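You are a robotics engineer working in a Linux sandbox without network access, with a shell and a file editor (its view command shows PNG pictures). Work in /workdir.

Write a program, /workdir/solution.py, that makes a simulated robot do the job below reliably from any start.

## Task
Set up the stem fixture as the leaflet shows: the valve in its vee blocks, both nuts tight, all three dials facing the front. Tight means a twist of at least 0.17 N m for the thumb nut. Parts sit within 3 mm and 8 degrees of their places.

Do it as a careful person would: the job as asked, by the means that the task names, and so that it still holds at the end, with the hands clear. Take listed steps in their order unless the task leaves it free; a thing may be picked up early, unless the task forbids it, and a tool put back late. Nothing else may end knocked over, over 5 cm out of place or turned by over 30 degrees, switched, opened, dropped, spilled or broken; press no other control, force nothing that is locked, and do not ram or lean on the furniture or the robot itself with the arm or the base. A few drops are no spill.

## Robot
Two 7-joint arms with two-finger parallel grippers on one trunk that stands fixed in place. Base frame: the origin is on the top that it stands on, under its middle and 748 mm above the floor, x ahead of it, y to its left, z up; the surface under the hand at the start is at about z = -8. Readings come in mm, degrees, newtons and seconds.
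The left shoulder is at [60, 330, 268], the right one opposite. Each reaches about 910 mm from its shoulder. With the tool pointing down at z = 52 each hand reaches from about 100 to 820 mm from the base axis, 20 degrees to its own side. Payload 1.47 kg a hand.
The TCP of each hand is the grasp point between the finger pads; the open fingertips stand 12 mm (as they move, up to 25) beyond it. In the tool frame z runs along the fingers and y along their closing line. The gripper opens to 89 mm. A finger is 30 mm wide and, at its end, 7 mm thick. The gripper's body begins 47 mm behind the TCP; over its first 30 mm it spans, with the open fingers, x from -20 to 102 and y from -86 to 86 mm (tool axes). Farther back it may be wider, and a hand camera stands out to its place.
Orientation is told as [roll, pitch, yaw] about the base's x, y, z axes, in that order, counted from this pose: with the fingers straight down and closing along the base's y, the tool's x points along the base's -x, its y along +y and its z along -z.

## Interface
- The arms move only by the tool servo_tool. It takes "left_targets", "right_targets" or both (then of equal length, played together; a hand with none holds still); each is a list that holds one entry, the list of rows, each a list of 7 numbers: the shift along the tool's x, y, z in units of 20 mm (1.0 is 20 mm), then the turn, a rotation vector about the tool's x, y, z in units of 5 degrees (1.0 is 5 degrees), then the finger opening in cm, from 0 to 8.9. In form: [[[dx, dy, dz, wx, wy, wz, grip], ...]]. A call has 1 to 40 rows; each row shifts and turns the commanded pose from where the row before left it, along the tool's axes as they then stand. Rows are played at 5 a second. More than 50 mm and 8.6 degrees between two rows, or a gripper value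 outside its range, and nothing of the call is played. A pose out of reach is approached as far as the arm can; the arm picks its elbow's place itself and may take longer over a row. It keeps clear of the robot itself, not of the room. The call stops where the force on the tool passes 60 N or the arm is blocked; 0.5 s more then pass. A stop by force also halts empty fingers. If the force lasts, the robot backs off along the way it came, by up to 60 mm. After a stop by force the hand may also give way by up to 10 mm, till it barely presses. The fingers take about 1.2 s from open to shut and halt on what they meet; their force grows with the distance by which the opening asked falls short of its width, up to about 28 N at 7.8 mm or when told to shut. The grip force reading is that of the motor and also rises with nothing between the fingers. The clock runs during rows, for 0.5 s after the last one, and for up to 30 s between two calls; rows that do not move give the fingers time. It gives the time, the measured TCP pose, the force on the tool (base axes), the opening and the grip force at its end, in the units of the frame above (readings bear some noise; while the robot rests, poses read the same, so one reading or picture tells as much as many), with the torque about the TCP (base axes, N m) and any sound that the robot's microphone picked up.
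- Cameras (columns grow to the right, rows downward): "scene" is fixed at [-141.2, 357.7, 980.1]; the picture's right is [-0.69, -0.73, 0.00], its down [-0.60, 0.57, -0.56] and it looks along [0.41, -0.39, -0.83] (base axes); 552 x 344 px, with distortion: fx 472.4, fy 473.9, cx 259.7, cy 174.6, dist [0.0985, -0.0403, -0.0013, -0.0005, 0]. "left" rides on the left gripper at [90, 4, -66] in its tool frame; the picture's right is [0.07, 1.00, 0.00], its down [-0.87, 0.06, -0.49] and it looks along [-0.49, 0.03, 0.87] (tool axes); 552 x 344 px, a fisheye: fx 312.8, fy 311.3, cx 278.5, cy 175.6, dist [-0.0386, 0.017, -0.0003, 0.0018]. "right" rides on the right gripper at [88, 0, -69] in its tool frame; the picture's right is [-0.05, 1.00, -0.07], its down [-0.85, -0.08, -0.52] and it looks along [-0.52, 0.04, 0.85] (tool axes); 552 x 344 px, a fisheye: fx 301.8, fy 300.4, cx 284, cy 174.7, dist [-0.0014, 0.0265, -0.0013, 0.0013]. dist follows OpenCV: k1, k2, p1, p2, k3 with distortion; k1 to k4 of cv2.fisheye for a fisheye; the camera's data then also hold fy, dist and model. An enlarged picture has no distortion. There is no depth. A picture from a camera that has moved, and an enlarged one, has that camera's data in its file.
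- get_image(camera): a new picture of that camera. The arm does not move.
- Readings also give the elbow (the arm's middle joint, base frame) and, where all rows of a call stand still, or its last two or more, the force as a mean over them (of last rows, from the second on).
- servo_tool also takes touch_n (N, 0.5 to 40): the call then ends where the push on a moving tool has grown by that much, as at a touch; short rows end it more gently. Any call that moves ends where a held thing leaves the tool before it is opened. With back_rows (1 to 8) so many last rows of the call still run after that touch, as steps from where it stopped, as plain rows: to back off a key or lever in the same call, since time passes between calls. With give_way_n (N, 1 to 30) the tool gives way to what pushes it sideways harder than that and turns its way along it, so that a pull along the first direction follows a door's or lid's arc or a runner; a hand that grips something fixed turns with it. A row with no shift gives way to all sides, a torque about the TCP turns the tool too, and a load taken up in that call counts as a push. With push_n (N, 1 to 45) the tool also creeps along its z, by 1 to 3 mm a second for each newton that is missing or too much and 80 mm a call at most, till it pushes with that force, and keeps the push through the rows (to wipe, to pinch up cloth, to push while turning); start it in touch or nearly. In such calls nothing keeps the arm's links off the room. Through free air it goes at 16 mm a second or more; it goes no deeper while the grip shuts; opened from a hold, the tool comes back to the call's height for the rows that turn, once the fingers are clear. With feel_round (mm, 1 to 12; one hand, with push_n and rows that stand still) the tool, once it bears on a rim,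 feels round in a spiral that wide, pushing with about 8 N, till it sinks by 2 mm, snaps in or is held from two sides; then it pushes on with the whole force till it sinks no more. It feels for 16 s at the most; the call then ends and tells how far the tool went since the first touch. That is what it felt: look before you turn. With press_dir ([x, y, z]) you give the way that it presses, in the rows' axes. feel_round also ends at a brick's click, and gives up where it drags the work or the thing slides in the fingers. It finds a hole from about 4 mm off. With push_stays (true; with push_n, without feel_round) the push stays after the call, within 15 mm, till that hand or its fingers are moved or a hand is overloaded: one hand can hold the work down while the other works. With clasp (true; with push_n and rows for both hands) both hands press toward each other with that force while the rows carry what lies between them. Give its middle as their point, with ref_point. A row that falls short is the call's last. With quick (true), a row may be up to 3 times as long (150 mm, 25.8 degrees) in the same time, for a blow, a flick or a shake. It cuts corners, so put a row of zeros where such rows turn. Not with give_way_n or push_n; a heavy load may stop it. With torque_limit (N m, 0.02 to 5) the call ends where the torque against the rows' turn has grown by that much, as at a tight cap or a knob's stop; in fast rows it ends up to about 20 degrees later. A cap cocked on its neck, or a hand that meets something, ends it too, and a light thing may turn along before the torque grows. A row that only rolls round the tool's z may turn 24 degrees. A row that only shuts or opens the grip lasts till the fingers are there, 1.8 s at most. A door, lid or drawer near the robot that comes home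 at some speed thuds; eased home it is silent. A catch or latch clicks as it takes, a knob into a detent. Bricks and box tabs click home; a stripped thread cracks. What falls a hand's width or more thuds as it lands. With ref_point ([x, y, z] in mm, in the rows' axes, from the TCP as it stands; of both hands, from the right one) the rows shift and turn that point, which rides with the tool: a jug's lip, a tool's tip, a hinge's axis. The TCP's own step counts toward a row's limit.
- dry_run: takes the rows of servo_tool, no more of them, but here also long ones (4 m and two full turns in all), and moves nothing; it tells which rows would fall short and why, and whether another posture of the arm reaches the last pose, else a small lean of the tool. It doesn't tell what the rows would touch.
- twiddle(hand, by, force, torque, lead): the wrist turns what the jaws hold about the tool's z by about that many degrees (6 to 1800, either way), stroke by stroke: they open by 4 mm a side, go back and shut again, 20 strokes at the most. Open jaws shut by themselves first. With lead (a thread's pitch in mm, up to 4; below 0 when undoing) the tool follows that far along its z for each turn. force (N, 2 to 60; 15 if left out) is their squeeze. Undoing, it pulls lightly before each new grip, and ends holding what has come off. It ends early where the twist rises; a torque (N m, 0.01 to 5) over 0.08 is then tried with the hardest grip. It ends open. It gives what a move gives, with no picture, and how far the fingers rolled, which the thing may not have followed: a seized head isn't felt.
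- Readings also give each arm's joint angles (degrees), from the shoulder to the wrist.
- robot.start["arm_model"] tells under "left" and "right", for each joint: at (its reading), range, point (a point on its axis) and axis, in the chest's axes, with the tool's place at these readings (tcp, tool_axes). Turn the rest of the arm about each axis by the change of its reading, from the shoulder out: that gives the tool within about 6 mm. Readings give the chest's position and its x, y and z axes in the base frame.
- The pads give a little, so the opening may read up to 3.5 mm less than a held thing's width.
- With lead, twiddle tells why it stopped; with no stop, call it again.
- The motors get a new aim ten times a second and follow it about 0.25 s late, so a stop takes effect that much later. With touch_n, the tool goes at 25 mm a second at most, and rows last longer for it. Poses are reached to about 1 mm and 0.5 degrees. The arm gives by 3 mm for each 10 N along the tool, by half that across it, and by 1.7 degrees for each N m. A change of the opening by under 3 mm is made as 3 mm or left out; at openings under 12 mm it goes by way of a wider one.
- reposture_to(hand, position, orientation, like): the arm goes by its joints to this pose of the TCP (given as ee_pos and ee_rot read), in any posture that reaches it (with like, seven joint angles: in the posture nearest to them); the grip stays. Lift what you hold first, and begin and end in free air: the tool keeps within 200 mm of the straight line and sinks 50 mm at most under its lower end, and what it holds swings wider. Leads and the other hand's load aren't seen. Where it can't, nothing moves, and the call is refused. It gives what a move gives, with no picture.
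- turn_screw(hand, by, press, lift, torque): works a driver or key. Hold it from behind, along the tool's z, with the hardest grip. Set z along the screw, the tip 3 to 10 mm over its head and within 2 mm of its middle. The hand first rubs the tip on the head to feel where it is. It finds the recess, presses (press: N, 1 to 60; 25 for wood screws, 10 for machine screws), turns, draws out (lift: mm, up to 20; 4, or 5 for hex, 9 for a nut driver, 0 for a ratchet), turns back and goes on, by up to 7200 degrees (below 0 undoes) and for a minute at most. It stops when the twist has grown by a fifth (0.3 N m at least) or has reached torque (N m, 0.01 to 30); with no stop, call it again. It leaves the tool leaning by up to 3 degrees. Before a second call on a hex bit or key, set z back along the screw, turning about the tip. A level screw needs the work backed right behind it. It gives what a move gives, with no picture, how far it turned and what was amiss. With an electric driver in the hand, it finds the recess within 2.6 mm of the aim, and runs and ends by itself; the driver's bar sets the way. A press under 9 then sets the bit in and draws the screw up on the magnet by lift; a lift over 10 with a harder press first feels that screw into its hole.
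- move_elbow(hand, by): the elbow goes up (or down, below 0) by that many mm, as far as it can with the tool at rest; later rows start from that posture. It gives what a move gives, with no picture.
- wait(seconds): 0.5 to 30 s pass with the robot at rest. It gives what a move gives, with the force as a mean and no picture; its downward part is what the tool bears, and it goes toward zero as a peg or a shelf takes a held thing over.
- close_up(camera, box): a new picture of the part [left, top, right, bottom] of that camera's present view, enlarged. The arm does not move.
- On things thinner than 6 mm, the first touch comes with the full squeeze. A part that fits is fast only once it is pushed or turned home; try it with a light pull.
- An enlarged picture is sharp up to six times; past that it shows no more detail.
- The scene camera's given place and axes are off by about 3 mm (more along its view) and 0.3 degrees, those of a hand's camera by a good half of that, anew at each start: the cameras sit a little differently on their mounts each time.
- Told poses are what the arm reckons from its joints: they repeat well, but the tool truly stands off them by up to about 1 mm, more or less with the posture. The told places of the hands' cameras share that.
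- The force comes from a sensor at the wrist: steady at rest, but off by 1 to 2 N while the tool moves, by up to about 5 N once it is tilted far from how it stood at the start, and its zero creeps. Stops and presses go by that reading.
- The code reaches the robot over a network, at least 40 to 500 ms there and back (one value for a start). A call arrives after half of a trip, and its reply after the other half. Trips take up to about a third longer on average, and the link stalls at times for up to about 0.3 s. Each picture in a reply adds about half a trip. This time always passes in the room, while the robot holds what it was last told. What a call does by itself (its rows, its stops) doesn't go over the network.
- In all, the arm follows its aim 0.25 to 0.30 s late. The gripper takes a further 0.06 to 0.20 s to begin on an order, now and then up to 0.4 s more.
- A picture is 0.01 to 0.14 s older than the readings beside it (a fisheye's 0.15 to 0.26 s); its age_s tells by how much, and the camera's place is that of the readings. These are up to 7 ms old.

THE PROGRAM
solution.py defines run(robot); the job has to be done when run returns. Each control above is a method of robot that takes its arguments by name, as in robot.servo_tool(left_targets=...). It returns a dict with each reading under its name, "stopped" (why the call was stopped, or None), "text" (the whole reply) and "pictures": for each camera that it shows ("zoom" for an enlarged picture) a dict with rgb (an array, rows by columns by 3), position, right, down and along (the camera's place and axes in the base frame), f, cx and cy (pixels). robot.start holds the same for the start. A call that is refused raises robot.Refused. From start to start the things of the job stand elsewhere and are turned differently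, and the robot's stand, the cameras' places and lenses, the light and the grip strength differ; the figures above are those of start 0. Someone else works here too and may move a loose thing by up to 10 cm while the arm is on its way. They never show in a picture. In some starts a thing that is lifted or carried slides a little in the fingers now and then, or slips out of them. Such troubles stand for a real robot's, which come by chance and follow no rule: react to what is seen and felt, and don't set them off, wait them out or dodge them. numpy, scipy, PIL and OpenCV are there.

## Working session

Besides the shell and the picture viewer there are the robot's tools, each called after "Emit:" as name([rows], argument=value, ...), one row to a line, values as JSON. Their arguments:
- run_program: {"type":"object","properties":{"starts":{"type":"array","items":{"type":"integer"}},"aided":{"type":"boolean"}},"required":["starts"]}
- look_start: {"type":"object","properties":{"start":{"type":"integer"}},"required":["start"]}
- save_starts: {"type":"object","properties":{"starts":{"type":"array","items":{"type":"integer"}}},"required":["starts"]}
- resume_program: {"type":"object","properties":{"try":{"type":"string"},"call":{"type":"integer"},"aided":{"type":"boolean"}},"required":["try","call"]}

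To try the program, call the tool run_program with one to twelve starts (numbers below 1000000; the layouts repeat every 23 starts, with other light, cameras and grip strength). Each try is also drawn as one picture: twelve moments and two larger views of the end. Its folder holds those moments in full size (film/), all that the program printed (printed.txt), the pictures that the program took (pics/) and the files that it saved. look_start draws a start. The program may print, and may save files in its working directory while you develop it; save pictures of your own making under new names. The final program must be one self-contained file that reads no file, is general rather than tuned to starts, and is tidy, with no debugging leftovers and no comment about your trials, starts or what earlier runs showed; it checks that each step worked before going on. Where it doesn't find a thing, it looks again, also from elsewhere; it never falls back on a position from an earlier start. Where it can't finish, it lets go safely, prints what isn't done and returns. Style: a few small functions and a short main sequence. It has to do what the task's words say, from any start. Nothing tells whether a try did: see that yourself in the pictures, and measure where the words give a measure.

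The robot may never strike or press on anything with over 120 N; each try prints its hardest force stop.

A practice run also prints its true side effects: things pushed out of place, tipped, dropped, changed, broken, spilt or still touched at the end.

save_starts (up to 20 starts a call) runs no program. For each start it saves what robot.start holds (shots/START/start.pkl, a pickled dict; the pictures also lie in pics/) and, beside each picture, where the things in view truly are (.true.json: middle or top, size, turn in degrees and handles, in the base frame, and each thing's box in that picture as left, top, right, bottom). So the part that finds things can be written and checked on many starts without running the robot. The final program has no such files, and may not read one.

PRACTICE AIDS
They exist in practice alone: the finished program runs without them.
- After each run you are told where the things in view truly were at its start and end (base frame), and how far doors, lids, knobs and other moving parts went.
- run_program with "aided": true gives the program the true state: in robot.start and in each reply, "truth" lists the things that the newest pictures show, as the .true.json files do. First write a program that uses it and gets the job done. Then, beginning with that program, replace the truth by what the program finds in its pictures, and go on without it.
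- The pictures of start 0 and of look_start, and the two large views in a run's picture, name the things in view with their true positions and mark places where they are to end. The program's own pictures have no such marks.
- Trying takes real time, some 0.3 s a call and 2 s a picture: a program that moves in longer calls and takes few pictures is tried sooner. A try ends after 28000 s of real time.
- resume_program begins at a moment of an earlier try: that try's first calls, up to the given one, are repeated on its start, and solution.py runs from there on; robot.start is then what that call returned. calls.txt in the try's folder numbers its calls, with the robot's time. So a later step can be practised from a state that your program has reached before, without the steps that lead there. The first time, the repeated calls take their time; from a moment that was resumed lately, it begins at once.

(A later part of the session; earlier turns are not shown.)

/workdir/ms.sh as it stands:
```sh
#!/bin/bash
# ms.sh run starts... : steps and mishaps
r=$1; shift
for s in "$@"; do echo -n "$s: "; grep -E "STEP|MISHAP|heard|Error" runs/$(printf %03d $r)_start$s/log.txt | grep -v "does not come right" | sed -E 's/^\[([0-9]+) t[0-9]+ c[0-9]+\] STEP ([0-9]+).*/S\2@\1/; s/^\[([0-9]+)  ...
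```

Emit:
run_program(starts=[0,1,3,11,12,19,22,32], aided=true)

```text
start 0: the program ran to its end; ended at 1435 s after 663 calls; force stops 0; side effects: none; picture: runs/019_start0/film.png
truly, at the start (base frame, mm): vee block middle [266.0, 415.0, 8.0], turned -97.0 degrees; end stop middle [509.0, 274.0, 11.0], turned -79.0 degrees; spacer pillar middle [273.0, 158.0, 17.0], turned -9.0 degrees; vee block middle [318.0, 98.0, 8.0], turned -71.0 degrees; end stop middle [242.0, 42.0, 11.0], turned 67.0 degrees; spacer pillar middle [189.0, 171.0, 17.0], turned 163.0 degrees; gauge bridge middle [443.0, 99.0, -2.0], turned -74.0 degrees; setting valve middle [291.0, -403.0, 20.0], turned -91.0 degrees; gauge bush middle [484.0, -202.0, 1.0], turned -180.0 degrees; dial gauge middle [378.0, -207.0, 6.0], turned -146.0 degrees; gauge bush middle [306.0, -226.0, 1.0], turned -104.0 degrees; dial gauge middle [208.0, -81.0, 1.0], turned 148.0 degrees; gauge bush middle [251.0, -157.0, 1.0], turned -40.0 degrees; dial gauge middle [382.0, -496.0, 8.0], turned -177.0 degrees; thumb nut middle [223.0, 340.0, -1.0], turned -143.0 degrees; thumb nut middle [284.0, 237.0, -1.0], turned 113.0 degrees
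truly, at the end (base frame, mm): vee block middle [321.0, -99.0, 27.0], turned 92.0 degrees; end stop middle [316.0, 23.0, 30.0], turned -153.0 degrees; spacer pillar middle [315.0, 48.0, 36.0], turned 37.0 degrees; vee block middle [318.0, -13.0, 27.0], turned -88.0 degrees; end stop middle [321.0, -124.0, 30.0], turned 84.0 degrees; spacer pillar middle [322.0, -160.0, 36.0], turned 150.0 degrees; gauge bridge middle [319.0, -56.0, 66.0], turned -88.0 degrees; setting valve middle [319.0, -52.0, 39.0], turned -111.0 degrees; gauge bush middle [318.0, -12.0, 71.0], turned -116.0 degrees; dial gauge middle [319.0, -55.0, 85.0], turned -88.0 degrees; gauge bush middle [319.0, -55.0, 71.0], turned -99.0 degrees; dial gauge middle [319.0, -99.0, 85.0], turned 31.0 degrees; gauge bush middle [319.0, -98.0, 71.0], turned -128.0 degrees; dial gauge middle [317.0, -12.0, 85.0], turned -88.0 degrees; thumb nut middle [322.0, -161.0, 79.0], turned 149.0 degrees; thumb nut middle [315.0, 49.0, 79.0], turned 32.0 degrees
CUT too many mishaps
cpu 96 wall 1205 pics 105 MB 277

start 1: the program ran to its end; ended at 1310 s after 620 calls; force stops 0; side effects: none; picture: runs/019_start1/film.png
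truly, at the start (base frame, mm): vee block middle [222.0, 224.0, 6.0], turned -99.0 degrees; end stop middle [375.0, 105.0, 9.0], turned -50.0 degrees; spacer pillar middle [361.0, 34.0, 15.0], turned 14.0 degrees; vee block middle [371.0, 187.0, 6.0], turned -112.0 degrees; end stop middle [410.0, 26.0, 9.0], turned -155.0 degrees; spacer pillar middle [224.0, 74.0, 15.0], turned 131.0 degrees; gauge bridge middle [574.0, 410.0, -4.0], turned 48.0 degrees; setting valve middle [270.0, -281.0, 18.0], turned -128.0 degrees; gauge bush middle [385.0, -65.0, -1.0], turned 138.0 degrees; dial gauge middle [447.0, -25.0, -1.0], turned 85.0 degrees; gauge bush middle [80.0, -158.0, -1.0], turned -54.0 degrees; dial gauge middle [497.0, -267.0, -1.0], turned 133.0 degrees; gauge bush middle [453.0, -104.0, -1.0], turned 78.0 degrees; dial gauge middle [193.0, -178.0, -1.0], turned -15.0 degrees; thumb nut middle [242.0, 399.0, -3.0], turned -122.0 degrees; thumb nut middle [290.0, 335.0, -3.0], turned -57.0 degrees
truly, at the end (base frame, mm): vee block middle [289.0, -27.0, 25.0], turned -95.0 degrees; end stop middle [287.0, -51.0, 28.0], turned -115.0 degrees; spacer pillar middle [300.0, 121.0, 34.0], turned 77.0 degrees; vee block middle [296.0, 59.0, 25.0], turned -95.0 degrees; end stop middle [299.0, 95.0, 28.0], turned 156.0 degrees; spacer pillar middle [284.0, -88.0, 34.0], turned 127.0 degrees; gauge bridge middle [292.0, 17.0, 64.0], turned -95.0 degrees; setting valve middle [293.0, 23.0, 37.0], turned -5.0 degrees; gauge bush middle [292.0, 17.0, 69.0], turned 161.0 degrees; dial gauge middle [292.0, 17.0, 83.0], turned -95.0 degrees; gauge bush middle [289.0, -26.0, 69.0], turned -88.0 degrees; dial gauge middle [497.0, -267.0, -1.0], turned 133.0 degrees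; gauge bush middle [296.0, 60.0, 69.0], turned 105.0 degrees; dial gauge middle [297.0, 60.0, 83.0], turned 145.0 degrees; thumb nut middle [283.0, -88.0, 77.0], turned 43.0 degrees; thumb nut middle [301.0, 121.0, 77.0], turned 151.0 degrees
CUT too many mishaps
cpu 93 wall 1148 pics 103 MB 282

start 3: the program ran to its end; ended at 1703 s after 830 calls; force stops 0; side effects: none; picture: runs/019_start3/film.png
truly, at the start (base frame, mm): vee block middle [179.0, 154.0, 15.0], turned -107.0 degrees; end stop middle [194.0, 266.0, 18.0], turned -97.0 degrees; spacer pillar middle [287.0, 404.0, 24.0], turned 50.0 degrees; vee block middle [471.0, 165.0, 15.0], turned -71.0 degrees; end stop middle [454.0, 234.0, 18.0], turned 8.0 degrees; spacer pillar middle [109.0, 55.0, 24.0], turned -9.0 degrees; gauge bridge middle [494.0, 320.0, 5.0], turned -178.0 degrees; setting valve middle [289.0, -276.0, 27.0], turned 177.0 degrees; gauge bush middle [404.0, -270.0, 16.0], turned 96.0 degrees; dial gauge middle [190.0, -268.0, 13.0], turned 79.0 degrees; gauge bush middle [513.0, -285.0, 8.0], turned -6.0 degrees; dial gauge middle [479.0, -106.0, 8.0], turned 161.0 degrees; gauge bush middle [280.0, -444.0, 8.0], turned 86.0 degrees; dial gauge middle [168.0, -272.0, 8.0], turned -36.0 degrees; thumb nut middle [220.0, 298.0, 6.0], turned -81.0 degrees; thumb nut middle [358.0, 426.0, 6.0], turned 152.0 degrees
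truly, at the end (base frame, mm): vee block middle [312.0, -12.0, 34.0], turned -92.0 degrees; end stop middle [311.0, -37.0, 37.0], turned -52.0 degrees; spacer pillar middle [317.0, 136.0, 43.0], turned -28.0 degrees; vee block middle [315.0, 74.0, 34.0], turned -92.0 degrees; end stop middle [316.0, 110.0, 37.0], turned -43.0 degrees; spacer pillar middle [310.0, -73.0, 43.0], turned -129.0 degrees; gauge bridge middle [314.0, 30.0, 73.0], turned 88.0 degrees; setting valve middle [314.0, 36.0, 46.0], turned -2.0 degrees; gauge bush middle [313.0, -13.0, 78.0], turned 164.0 degrees; dial gauge middle [314.0, 73.0, 93.0], turned -92.0 degrees; gauge bush middle [314.0, 30.0, 78.0], turned 56.0 degrees; dial gauge middle [314.0, 30.0, 93.0], turned -91.0 degrees; gauge bush middle [315.0, 73.0, 78.0], turned 172.0 degrees; dial gauge middle [312.0, -13.0, 93.0], turned -92.0 degrees; thumb nut middle [310.0, -74.0, 86.0], turned -151.0 degrees; thumb nut middle [317.0, 135.0, 86.0], turned 85.0 degrees
cpu 179 wall 1542 pics 150 MB 196

start 11: the program ran to its end; ended at 1509 s after 767 calls; force stops 1, the hardest at 60 N; side effects: none; picture: runs/019_start11/film.png
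truly, at the start (base frame, mm): vee block middle [485.0, -132.0, 13.0], turned -24.0 degrees; end stop middle [243.0, -145.0, 16.0], turned 146.0 degrees; spacer pillar middle [476.0, 58.0, 22.0], turned -149.0 degrees; vee block middle [350.0, -47.0, 13.0], turned 5.0 degrees; end stop middle [357.0, -103.0, 16.0], turned -13.0 degrees; spacer pillar middle [570.0, 30.0, 22.0], turned 145.0 degrees; gauge bridge middle [289.0, 150.0, 3.0], turned -17.0 degrees; setting valve middle [885.0, -76.0, 24.0], turned -17.0 degrees; gauge bush middle [711.0, 40.0, 6.0], turned -160.0 degrees; dial gauge middle [654.0, -123.0, 10.0], turned -31.0 degrees; gauge bush middle [870.0, -208.0, 6.0], turned -74.0 degrees; dial gauge middle [885.0, 143.0, 6.0], turned 155.0 degrees; gauge bush middle [696.0, -148.0, 6.0], turned -3.0 degrees; dial gauge middle [649.0, 93.0, 6.0], turned -178.0 degrees; thumb nut middle [293.0, 41.0, 4.0], turned -145.0 degrees; thumb nut middle [219.0, -47.0, 4.0], turned 7.0 degrees
truly, at the end (base frame, mm): vee block middle [536.0, -34.0, 31.0], turned -4.0 degrees; end stop middle [500.0, -32.0, 34.0], turned 95.0 degrees; spacer pillar middle [475.0, -29.0, 40.0], turned 163.0 degrees; vee block middle [621.0, -40.0, 31.0], turned -4.0 degrees; end stop middle [646.0, -41.0, 34.0], turned -60.0 degrees; spacer pillar middle [682.0, -43.0, 40.0], turned 141.0 degrees; gauge bridge middle [578.0, -37.0, 70.0], turned -4.0 degrees; setting valve middle [572.0, -37.0, 43.0], turned -94.0 degrees; gauge bush middle [536.0, -34.0, 75.0], turned -135.0 degrees; dial gauge middle [579.0, -37.0, 89.0], turned -4.0 degrees; gauge bush middle [621.0, -40.0, 75.0], turned -140.0 degrees; dial gauge middle [885.0, 143.0, 6.0], turned 155.0 degrees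; gauge bush middle [578.0, -37.0, 75.0], turned 28.0 degrees; dial gauge middle [536.0, -35.0, 89.0], turned 39.0 degrees; thumb nut middle [475.0, -30.0, 83.0], turned -152.0 degrees; thumb nut middle [682.0, -44.0, 83.0], turned -41.0 degrees
CUT too many mishaps
cpu 123 wall 1305 pics 117 MB 266

start 12: the program ran to its end; ended at 1705 s after 901 calls; force stops 0; side effects: sf gauge0 is still touched; picture: runs/019_start12/film.png
truly, at the start (base frame, mm): vee block middle [208.0, -44.0, 9.0], turned -102.0 degrees; end stop middle [218.0, 53.0, 12.0], turned 5.0 degrees; spacer pillar middle [641.0, -56.0, 18.0], turned 154.0 degrees; vee block middle [357.0, 0.0, 9.0], turned -77.0 degrees; end stop middle [480.0, -271.0, 12.0], turned -139.0 degrees; spacer pillar middle [347.0, -86.0, 18.0], turned -7.0 degrees; gauge bridge middle [446.0, 99.0, -1.0], turned -79.0 degrees; setting valve middle [125.0, -553.0, 21.0], turned -105.0 degrees; gauge bush middle [387.0, -481.0, 3.0], turned 148.0 degrees; dial gauge middle [356.0, -190.0, 21.0], turned -168.0 degrees; gauge bush middle [383.0, -297.0, 3.0], turned 101.0 degrees; dial gauge middle [192.0, -442.0, 7.0], turned 170.0 degrees; gauge bush middle [345.0, -730.0, 3.0], turned -134.0 degrees; dial gauge middle [218.0, -501.0, 10.0], turned 33.0 degrees; thumb nut middle [317.0, 157.0, 1.0], turned -121.0 degrees; thumb nut middle [374.0, 80.0, 1.0], turned -84.0 degrees
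truly, at the end (base frame, mm): vee block middle [314.0, -181.0, 28.0], turned -95.0 degrees; end stop middle [318.0, -145.0, 31.0], turned 4.0 degrees; spacer pillar middle [302.0, -328.0, 37.0], turned -53.0 degrees; vee block middle [307.0, -266.0, 28.0], turned -95.0 degrees; end stop middle [305.0, -291.0, 31.0], turned 10.0 degrees; spacer pillar middle [320.0, -119.0, 37.0], turned -25.0 degrees; gauge bridge middle [312.0, -224.0, 68.0], turned -95.0 degrees; setting valve middle [311.0, -217.0, 40.0], turned -36.0 degrees; gauge bush middle [316.0, -181.0, 72.0], turned -113.0 degrees; dial gauge middle [312.0, -220.0, 88.0], turned -93.0 degrees; gauge bush middle [312.0, -223.0, 74.0], turned 126.0 degrees; dial gauge middle [315.0, -180.0, 87.0], turned -97.0 degrees; gauge bush middle [308.0, -266.0, 72.0], turned 1.0 degrees; dial gauge middle [308.0, -266.0, 87.0], turned -29.0 degrees; thumb nut middle [302.0, -328.0, 80.0], turned 158.0 degrees; thumb nut middle [320.0, -120.0, 80.0], turned -119.0 degrees
cpu 160 wall 1543 pics 153 MB 275

start 19: the program ran to its end; ended at 2185 s after 1006 calls; force stops 0; side effects: none; picture: runs/019_start19/film.png
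truly, at the start (base frame, mm): vee block middle [269.0, 354.0, 15.0], turned -98.0 degrees; end stop middle [410.0, 457.0, 18.0], turned -147.0 degrees; spacer pillar middle [254.0, 265.0, 25.0], turned 51.0 degrees; vee block middle [474.0, 306.0, 15.0], turned -104.0 degrees; end stop middle [407.0, 382.0, 18.0], turned 90.0 degrees; spacer pillar middle [690.0, 505.0, 25.0], turned 35.0 degrees; gauge bridge middle [449.0, 131.0, 5.0], turned -148.0 degrees; setting valve middle [83.0, -68.0, 28.0], turned -154.0 degrees; gauge bush middle [315.0, -69.0, 8.0], turned -125.0 degrees; dial gauge middle [326.0, 15.0, 8.0], turned 3.0 degrees; gauge bush middle [362.0, 9.0, 8.0], turned -52.0 degrees; dial gauge middle [156.0, 70.0, 8.0], turned -100.0 degrees; gauge bush middle [309.0, -254.0, 8.0], turned 174.0 degrees; dial gauge middle [86.0, 123.0, 8.0], turned -126.0 degrees; thumb nut middle [548.0, 316.0, 6.0], turned -162.0 degrees; thumb nut middle [643.0, 396.0, 6.0], turned -168.0 degrees
truly, at the end (base frame, mm): vee block middle [272.0, 118.0, 35.0], turned -130.0 degrees; end stop middle [255.0, 98.0, 38.0], turned 68.0 degrees; spacer pillar middle [371.0, 237.0, 44.0], turned 86.0 degrees; vee block middle [330.0, 186.0, 35.0], turned 50.0 degrees; end stop middle [354.0, 216.0, 38.0], turned 109.0 degrees; spacer pillar middle [229.0, 68.0, 44.0], turned -76.0 degrees; gauge bridge middle [300.0, 152.0, 77.0], turned -130.0 degrees; setting valve middle [305.0, 156.0, 48.0], turned -40.0 degrees; gauge bush middle [330.0, 187.0, 82.0], turned -116.0 degrees; dial gauge middle [271.0, 118.0, 97.0], turned -131.0 degrees; gauge bush middle [271.0, 118.0, 82.0], turned 28.0 degrees; dial gauge middle [329.0, 187.0, 97.0], turned -130.0 degrees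; gauge bush middle [300.0, 152.0, 82.0], turned -116.0 degrees; dial gauge middle [300.0, 152.0, 97.0], turned -130.0 degrees; thumb nut middle [372.0, 236.0, 90.0], turned 91.0 degrees; thumb nut middle [230.0, 68.0, 90.0], turned 48.0 degrees
cpu 136 wall 1909 pics 144 MB 283

start 22: the program ran to its end; ended at 1553 s after 721 calls; force stops 0; side effects: none; picture: runs/019_start22/film.png
truly, at the start (base frame, mm): vee block middle [367.0, 111.0, 9.0], turned 90.0 degrees; end stop middle [392.0, -67.0, 12.0], turned -92.0 degrees; spacer pillar middle [65.0, -41.0, 18.0], turned -18.0 degrees; vee block middle [263.0, 16.0, 9.0], turned -129.0 degrees; end stop middle [198.0, 200.0, 12.0], turned 72.0 degrees; spacer pillar middle [395.0, -226.0, 18.0], turned 48.0 degrees; gauge bridge middle [424.0, 88.0, -1.0], turned -84.0 degrees; setting valve middle [312.0, -441.0, 21.0], turned -106.0 degrees; gauge bush middle [347.0, -464.0, 10.0], turned 151.0 degrees; dial gauge middle [423.0, -268.0, 2.0], turned -94.0 degrees; gauge bush middle [440.0, -598.0, 3.0], turned 107.0 degrees; dial gauge middle [436.0, -578.0, 2.0], turned 77.0 degrees; gauge bush middle [344.0, -408.0, 10.0], turned 94.0 degrees; dial gauge middle [215.0, -405.0, 7.0], turned -111.0 degrees; thumb nut middle [160.0, 234.0, 0.0], turned -62.0 degrees; thumb nut middle [327.0, 267.0, 0.0], turned 69.0 degrees
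truly, at the end (base frame, mm): vee block middle [315.0, -128.0, 28.0], turned 93.0 degrees; end stop middle [314.0, -92.0, 31.0], turned -15.0 degrees; spacer pillar middle [322.0, -276.0, 37.0], turned -60.0 degrees; vee block middle [319.0, -214.0, 28.0], turned -87.0 degrees; end stop middle [320.0, -240.0, 31.0], turned 21.0 degrees; spacer pillar middle [312.0, -66.0, 37.0], turned 129.0 degrees; gauge bridge middle [317.0, -172.0, 67.0], turned -88.0 degrees; setting valve middle [317.0, -166.0, 40.0], turned 93.0 degrees; gauge bush middle [315.0, -129.0, 72.0], turned -176.0 degrees; dial gauge middle [423.0, -268.0, 2.0], turned -94.0 degrees; gauge bush middle [319.0, -215.0, 72.0], turned 101.0 degrees; dial gauge middle [315.0, -128.0, 87.0], turned -134.0 degrees; gauge bush middle [318.0, -172.0, 72.0], turned 145.0 degrees; dial gauge middle [317.0, -172.0, 87.0], turned -88.0 degrees; thumb nut middle [322.0, -276.0, 80.0], turned -56.0 degrees; thumb nut middle [312.0, -67.0, 80.0], turned -61.0 degrees
CUT too many mishaps
cpu 145 wall 1317 pics 142 MB 235

start 32: the program ran to its end; ended at 1579 s after 801 calls; force stops 0; side effects: none; picture: runs/019_start32/film.png
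truly, at the start (base frame, mm): vee block middle [503.0, 372.0, 13.0], turned -132.0 degrees; end stop middle [380.0, 403.0, 16.0], turned -168.0 degrees; spacer pillar middle [314.0, 241.0, 22.0], turned -80.0 degrees; vee block middle [432.0, 341.0, 13.0], turned -149.0 degrees; end stop middle [267.0, 263.0, 16.0], turned -164.0 degrees; spacer pillar middle [346.0, 322.0, 22.0], turned 49.0 degrees; gauge bridge middle [498.0, 154.0, 2.0], turned 64.0 degrees; setting valve middle [92.0, -41.0, 25.0], turned -158.0 degrees; gauge bush middle [215.0, -59.0, 14.0], turned 115.0 degrees; dial gauge middle [71.0, -229.0, 6.0], turned 120.0 degrees; gauge bush middle [95.0, 167.0, 6.0], turned -121.0 degrees; dial gauge middle [141.0, 111.0, 10.0], turned -3.0 degrees; gauge bush middle [249.0, -231.0, 6.0], turned -28.0 degrees; dial gauge middle [141.0, 164.0, 6.0], turned 140.0 degrees; thumb nut middle [529.0, 420.0, 4.0], turned -93.0 degrees; thumb nut middle [572.0, 486.0, 4.0], turned -148.0 degrees
truly, at the end (base frame, mm): vee block middle [285.0, 116.0, 33.0], turned 47.0 degrees; end stop middle [372.0, 211.0, 36.0], turned -135.0 degrees; spacer pillar middle [241.0, 68.0, 42.0], turned -138.0 degrees; vee block middle [346.0, 183.0, 33.0], turned -133.0 degrees; end stop middle [268.0, 97.0, 36.0], turned 123.0 degrees; spacer pillar middle [390.0, 230.0, 42.0], turned 87.0 degrees; gauge bridge middle [316.0, 149.0, 74.0], turned 47.0 degrees; setting valve middle [320.0, 155.0, 45.0], turned -43.0 degrees; gauge bush middle [316.0, 149.0, 79.0], turned 137.0 degrees; dial gauge middle [285.0, 116.0, 94.0], turned -132.0 degrees; gauge bush middle [286.0, 116.0, 79.0], turned -88.0 degrees; dial gauge middle [316.0, 149.0, 94.0], turned -133.0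 degrees; gauge bush middle [346.0, 183.0, 79.0], turned -12.0 degrees; dial gauge middle [346.0, 183.0, 95.0], turned -133.0 degrees; thumb nut middle [390.0, 230.0, 87.0], turned 111.0 degrees; thumb nut middle [241.0, 68.0, 87.0], turned 13.0 degrees
cpu 98 wall 1362 pics 102 MB 283
```

```bash
cd /workdir; ./ms.sh 19 0 1 3 11 12 19 22 32 | sed -E 's/S[0-9]+@[0-9]+ (S[0-9]+@[0-9]+ )+/.. \1/g'
```

```text
0: .. S15@557 [663 dial cannot be gripped] [663 dial cannot be gripped] [663 dial cannot be gripped] [663 dial cannot be gripped] [663 dial cannot be gripped] [663 dial cannot be gripped] [663 dial cannot be gripped] [663 dial cannot be gripped] [663 dial cannot be gripped] [663 dial cannot be gripped] 
1: .. S1@144 [150 vee block is not where it was] .. S13@474 [519 dial does not sit at its place] S14@581 [620 dial cannot be gripped] [620 dial cannot be gripped] [620 dial cannot be gripped] [620 dial cannot be gripped] [620 dial cannot be gripped] [620 dial cannot be gripped] [620 dial cannot be gripped] [620 dial cannot be gripped] 
3: .. S3@207 [220 stopped in row 5 (left hand): the held thing lef] .. S14@609 [681 arm fell short] S15@699 [721 arm fell short] 
11: .. S14@679 [767 dial cannot be gripped] [767 dial cannot be gripped] [767 dial cannot be gripped] [767 dial cannot be gripped] [767 dial cannot be gripped] [767 dial cannot be gripped] [767 dial cannot be gripped] [767 dial cannot be gripped] [767 dial cannot be gripped] [767 dial cannot be gripped] 
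12: .. S6@344 [357 stopped in row 5 (right hand): the held thing le] .. S15@790 [899 right arm cannot get out of the way] [901 right arm cannot get out of the way] 
19: .. S15@862 [921 place is out of reach] 
22: .. S11@559 [565 bush is not where it was] .. S13@616 [637 fingers did not get hold of the dial] S14@674 [682 dial is not where it was] [721 dial cannot be gripped] [721 dial cannot be gripped] [721 dial cannot be gripped] [721 dial cannot be gripped] [721 dial cannot be gripped] [721 dial cannot be gripped] [721 dial cannot be gripped] 
32: .. S15@666 
```

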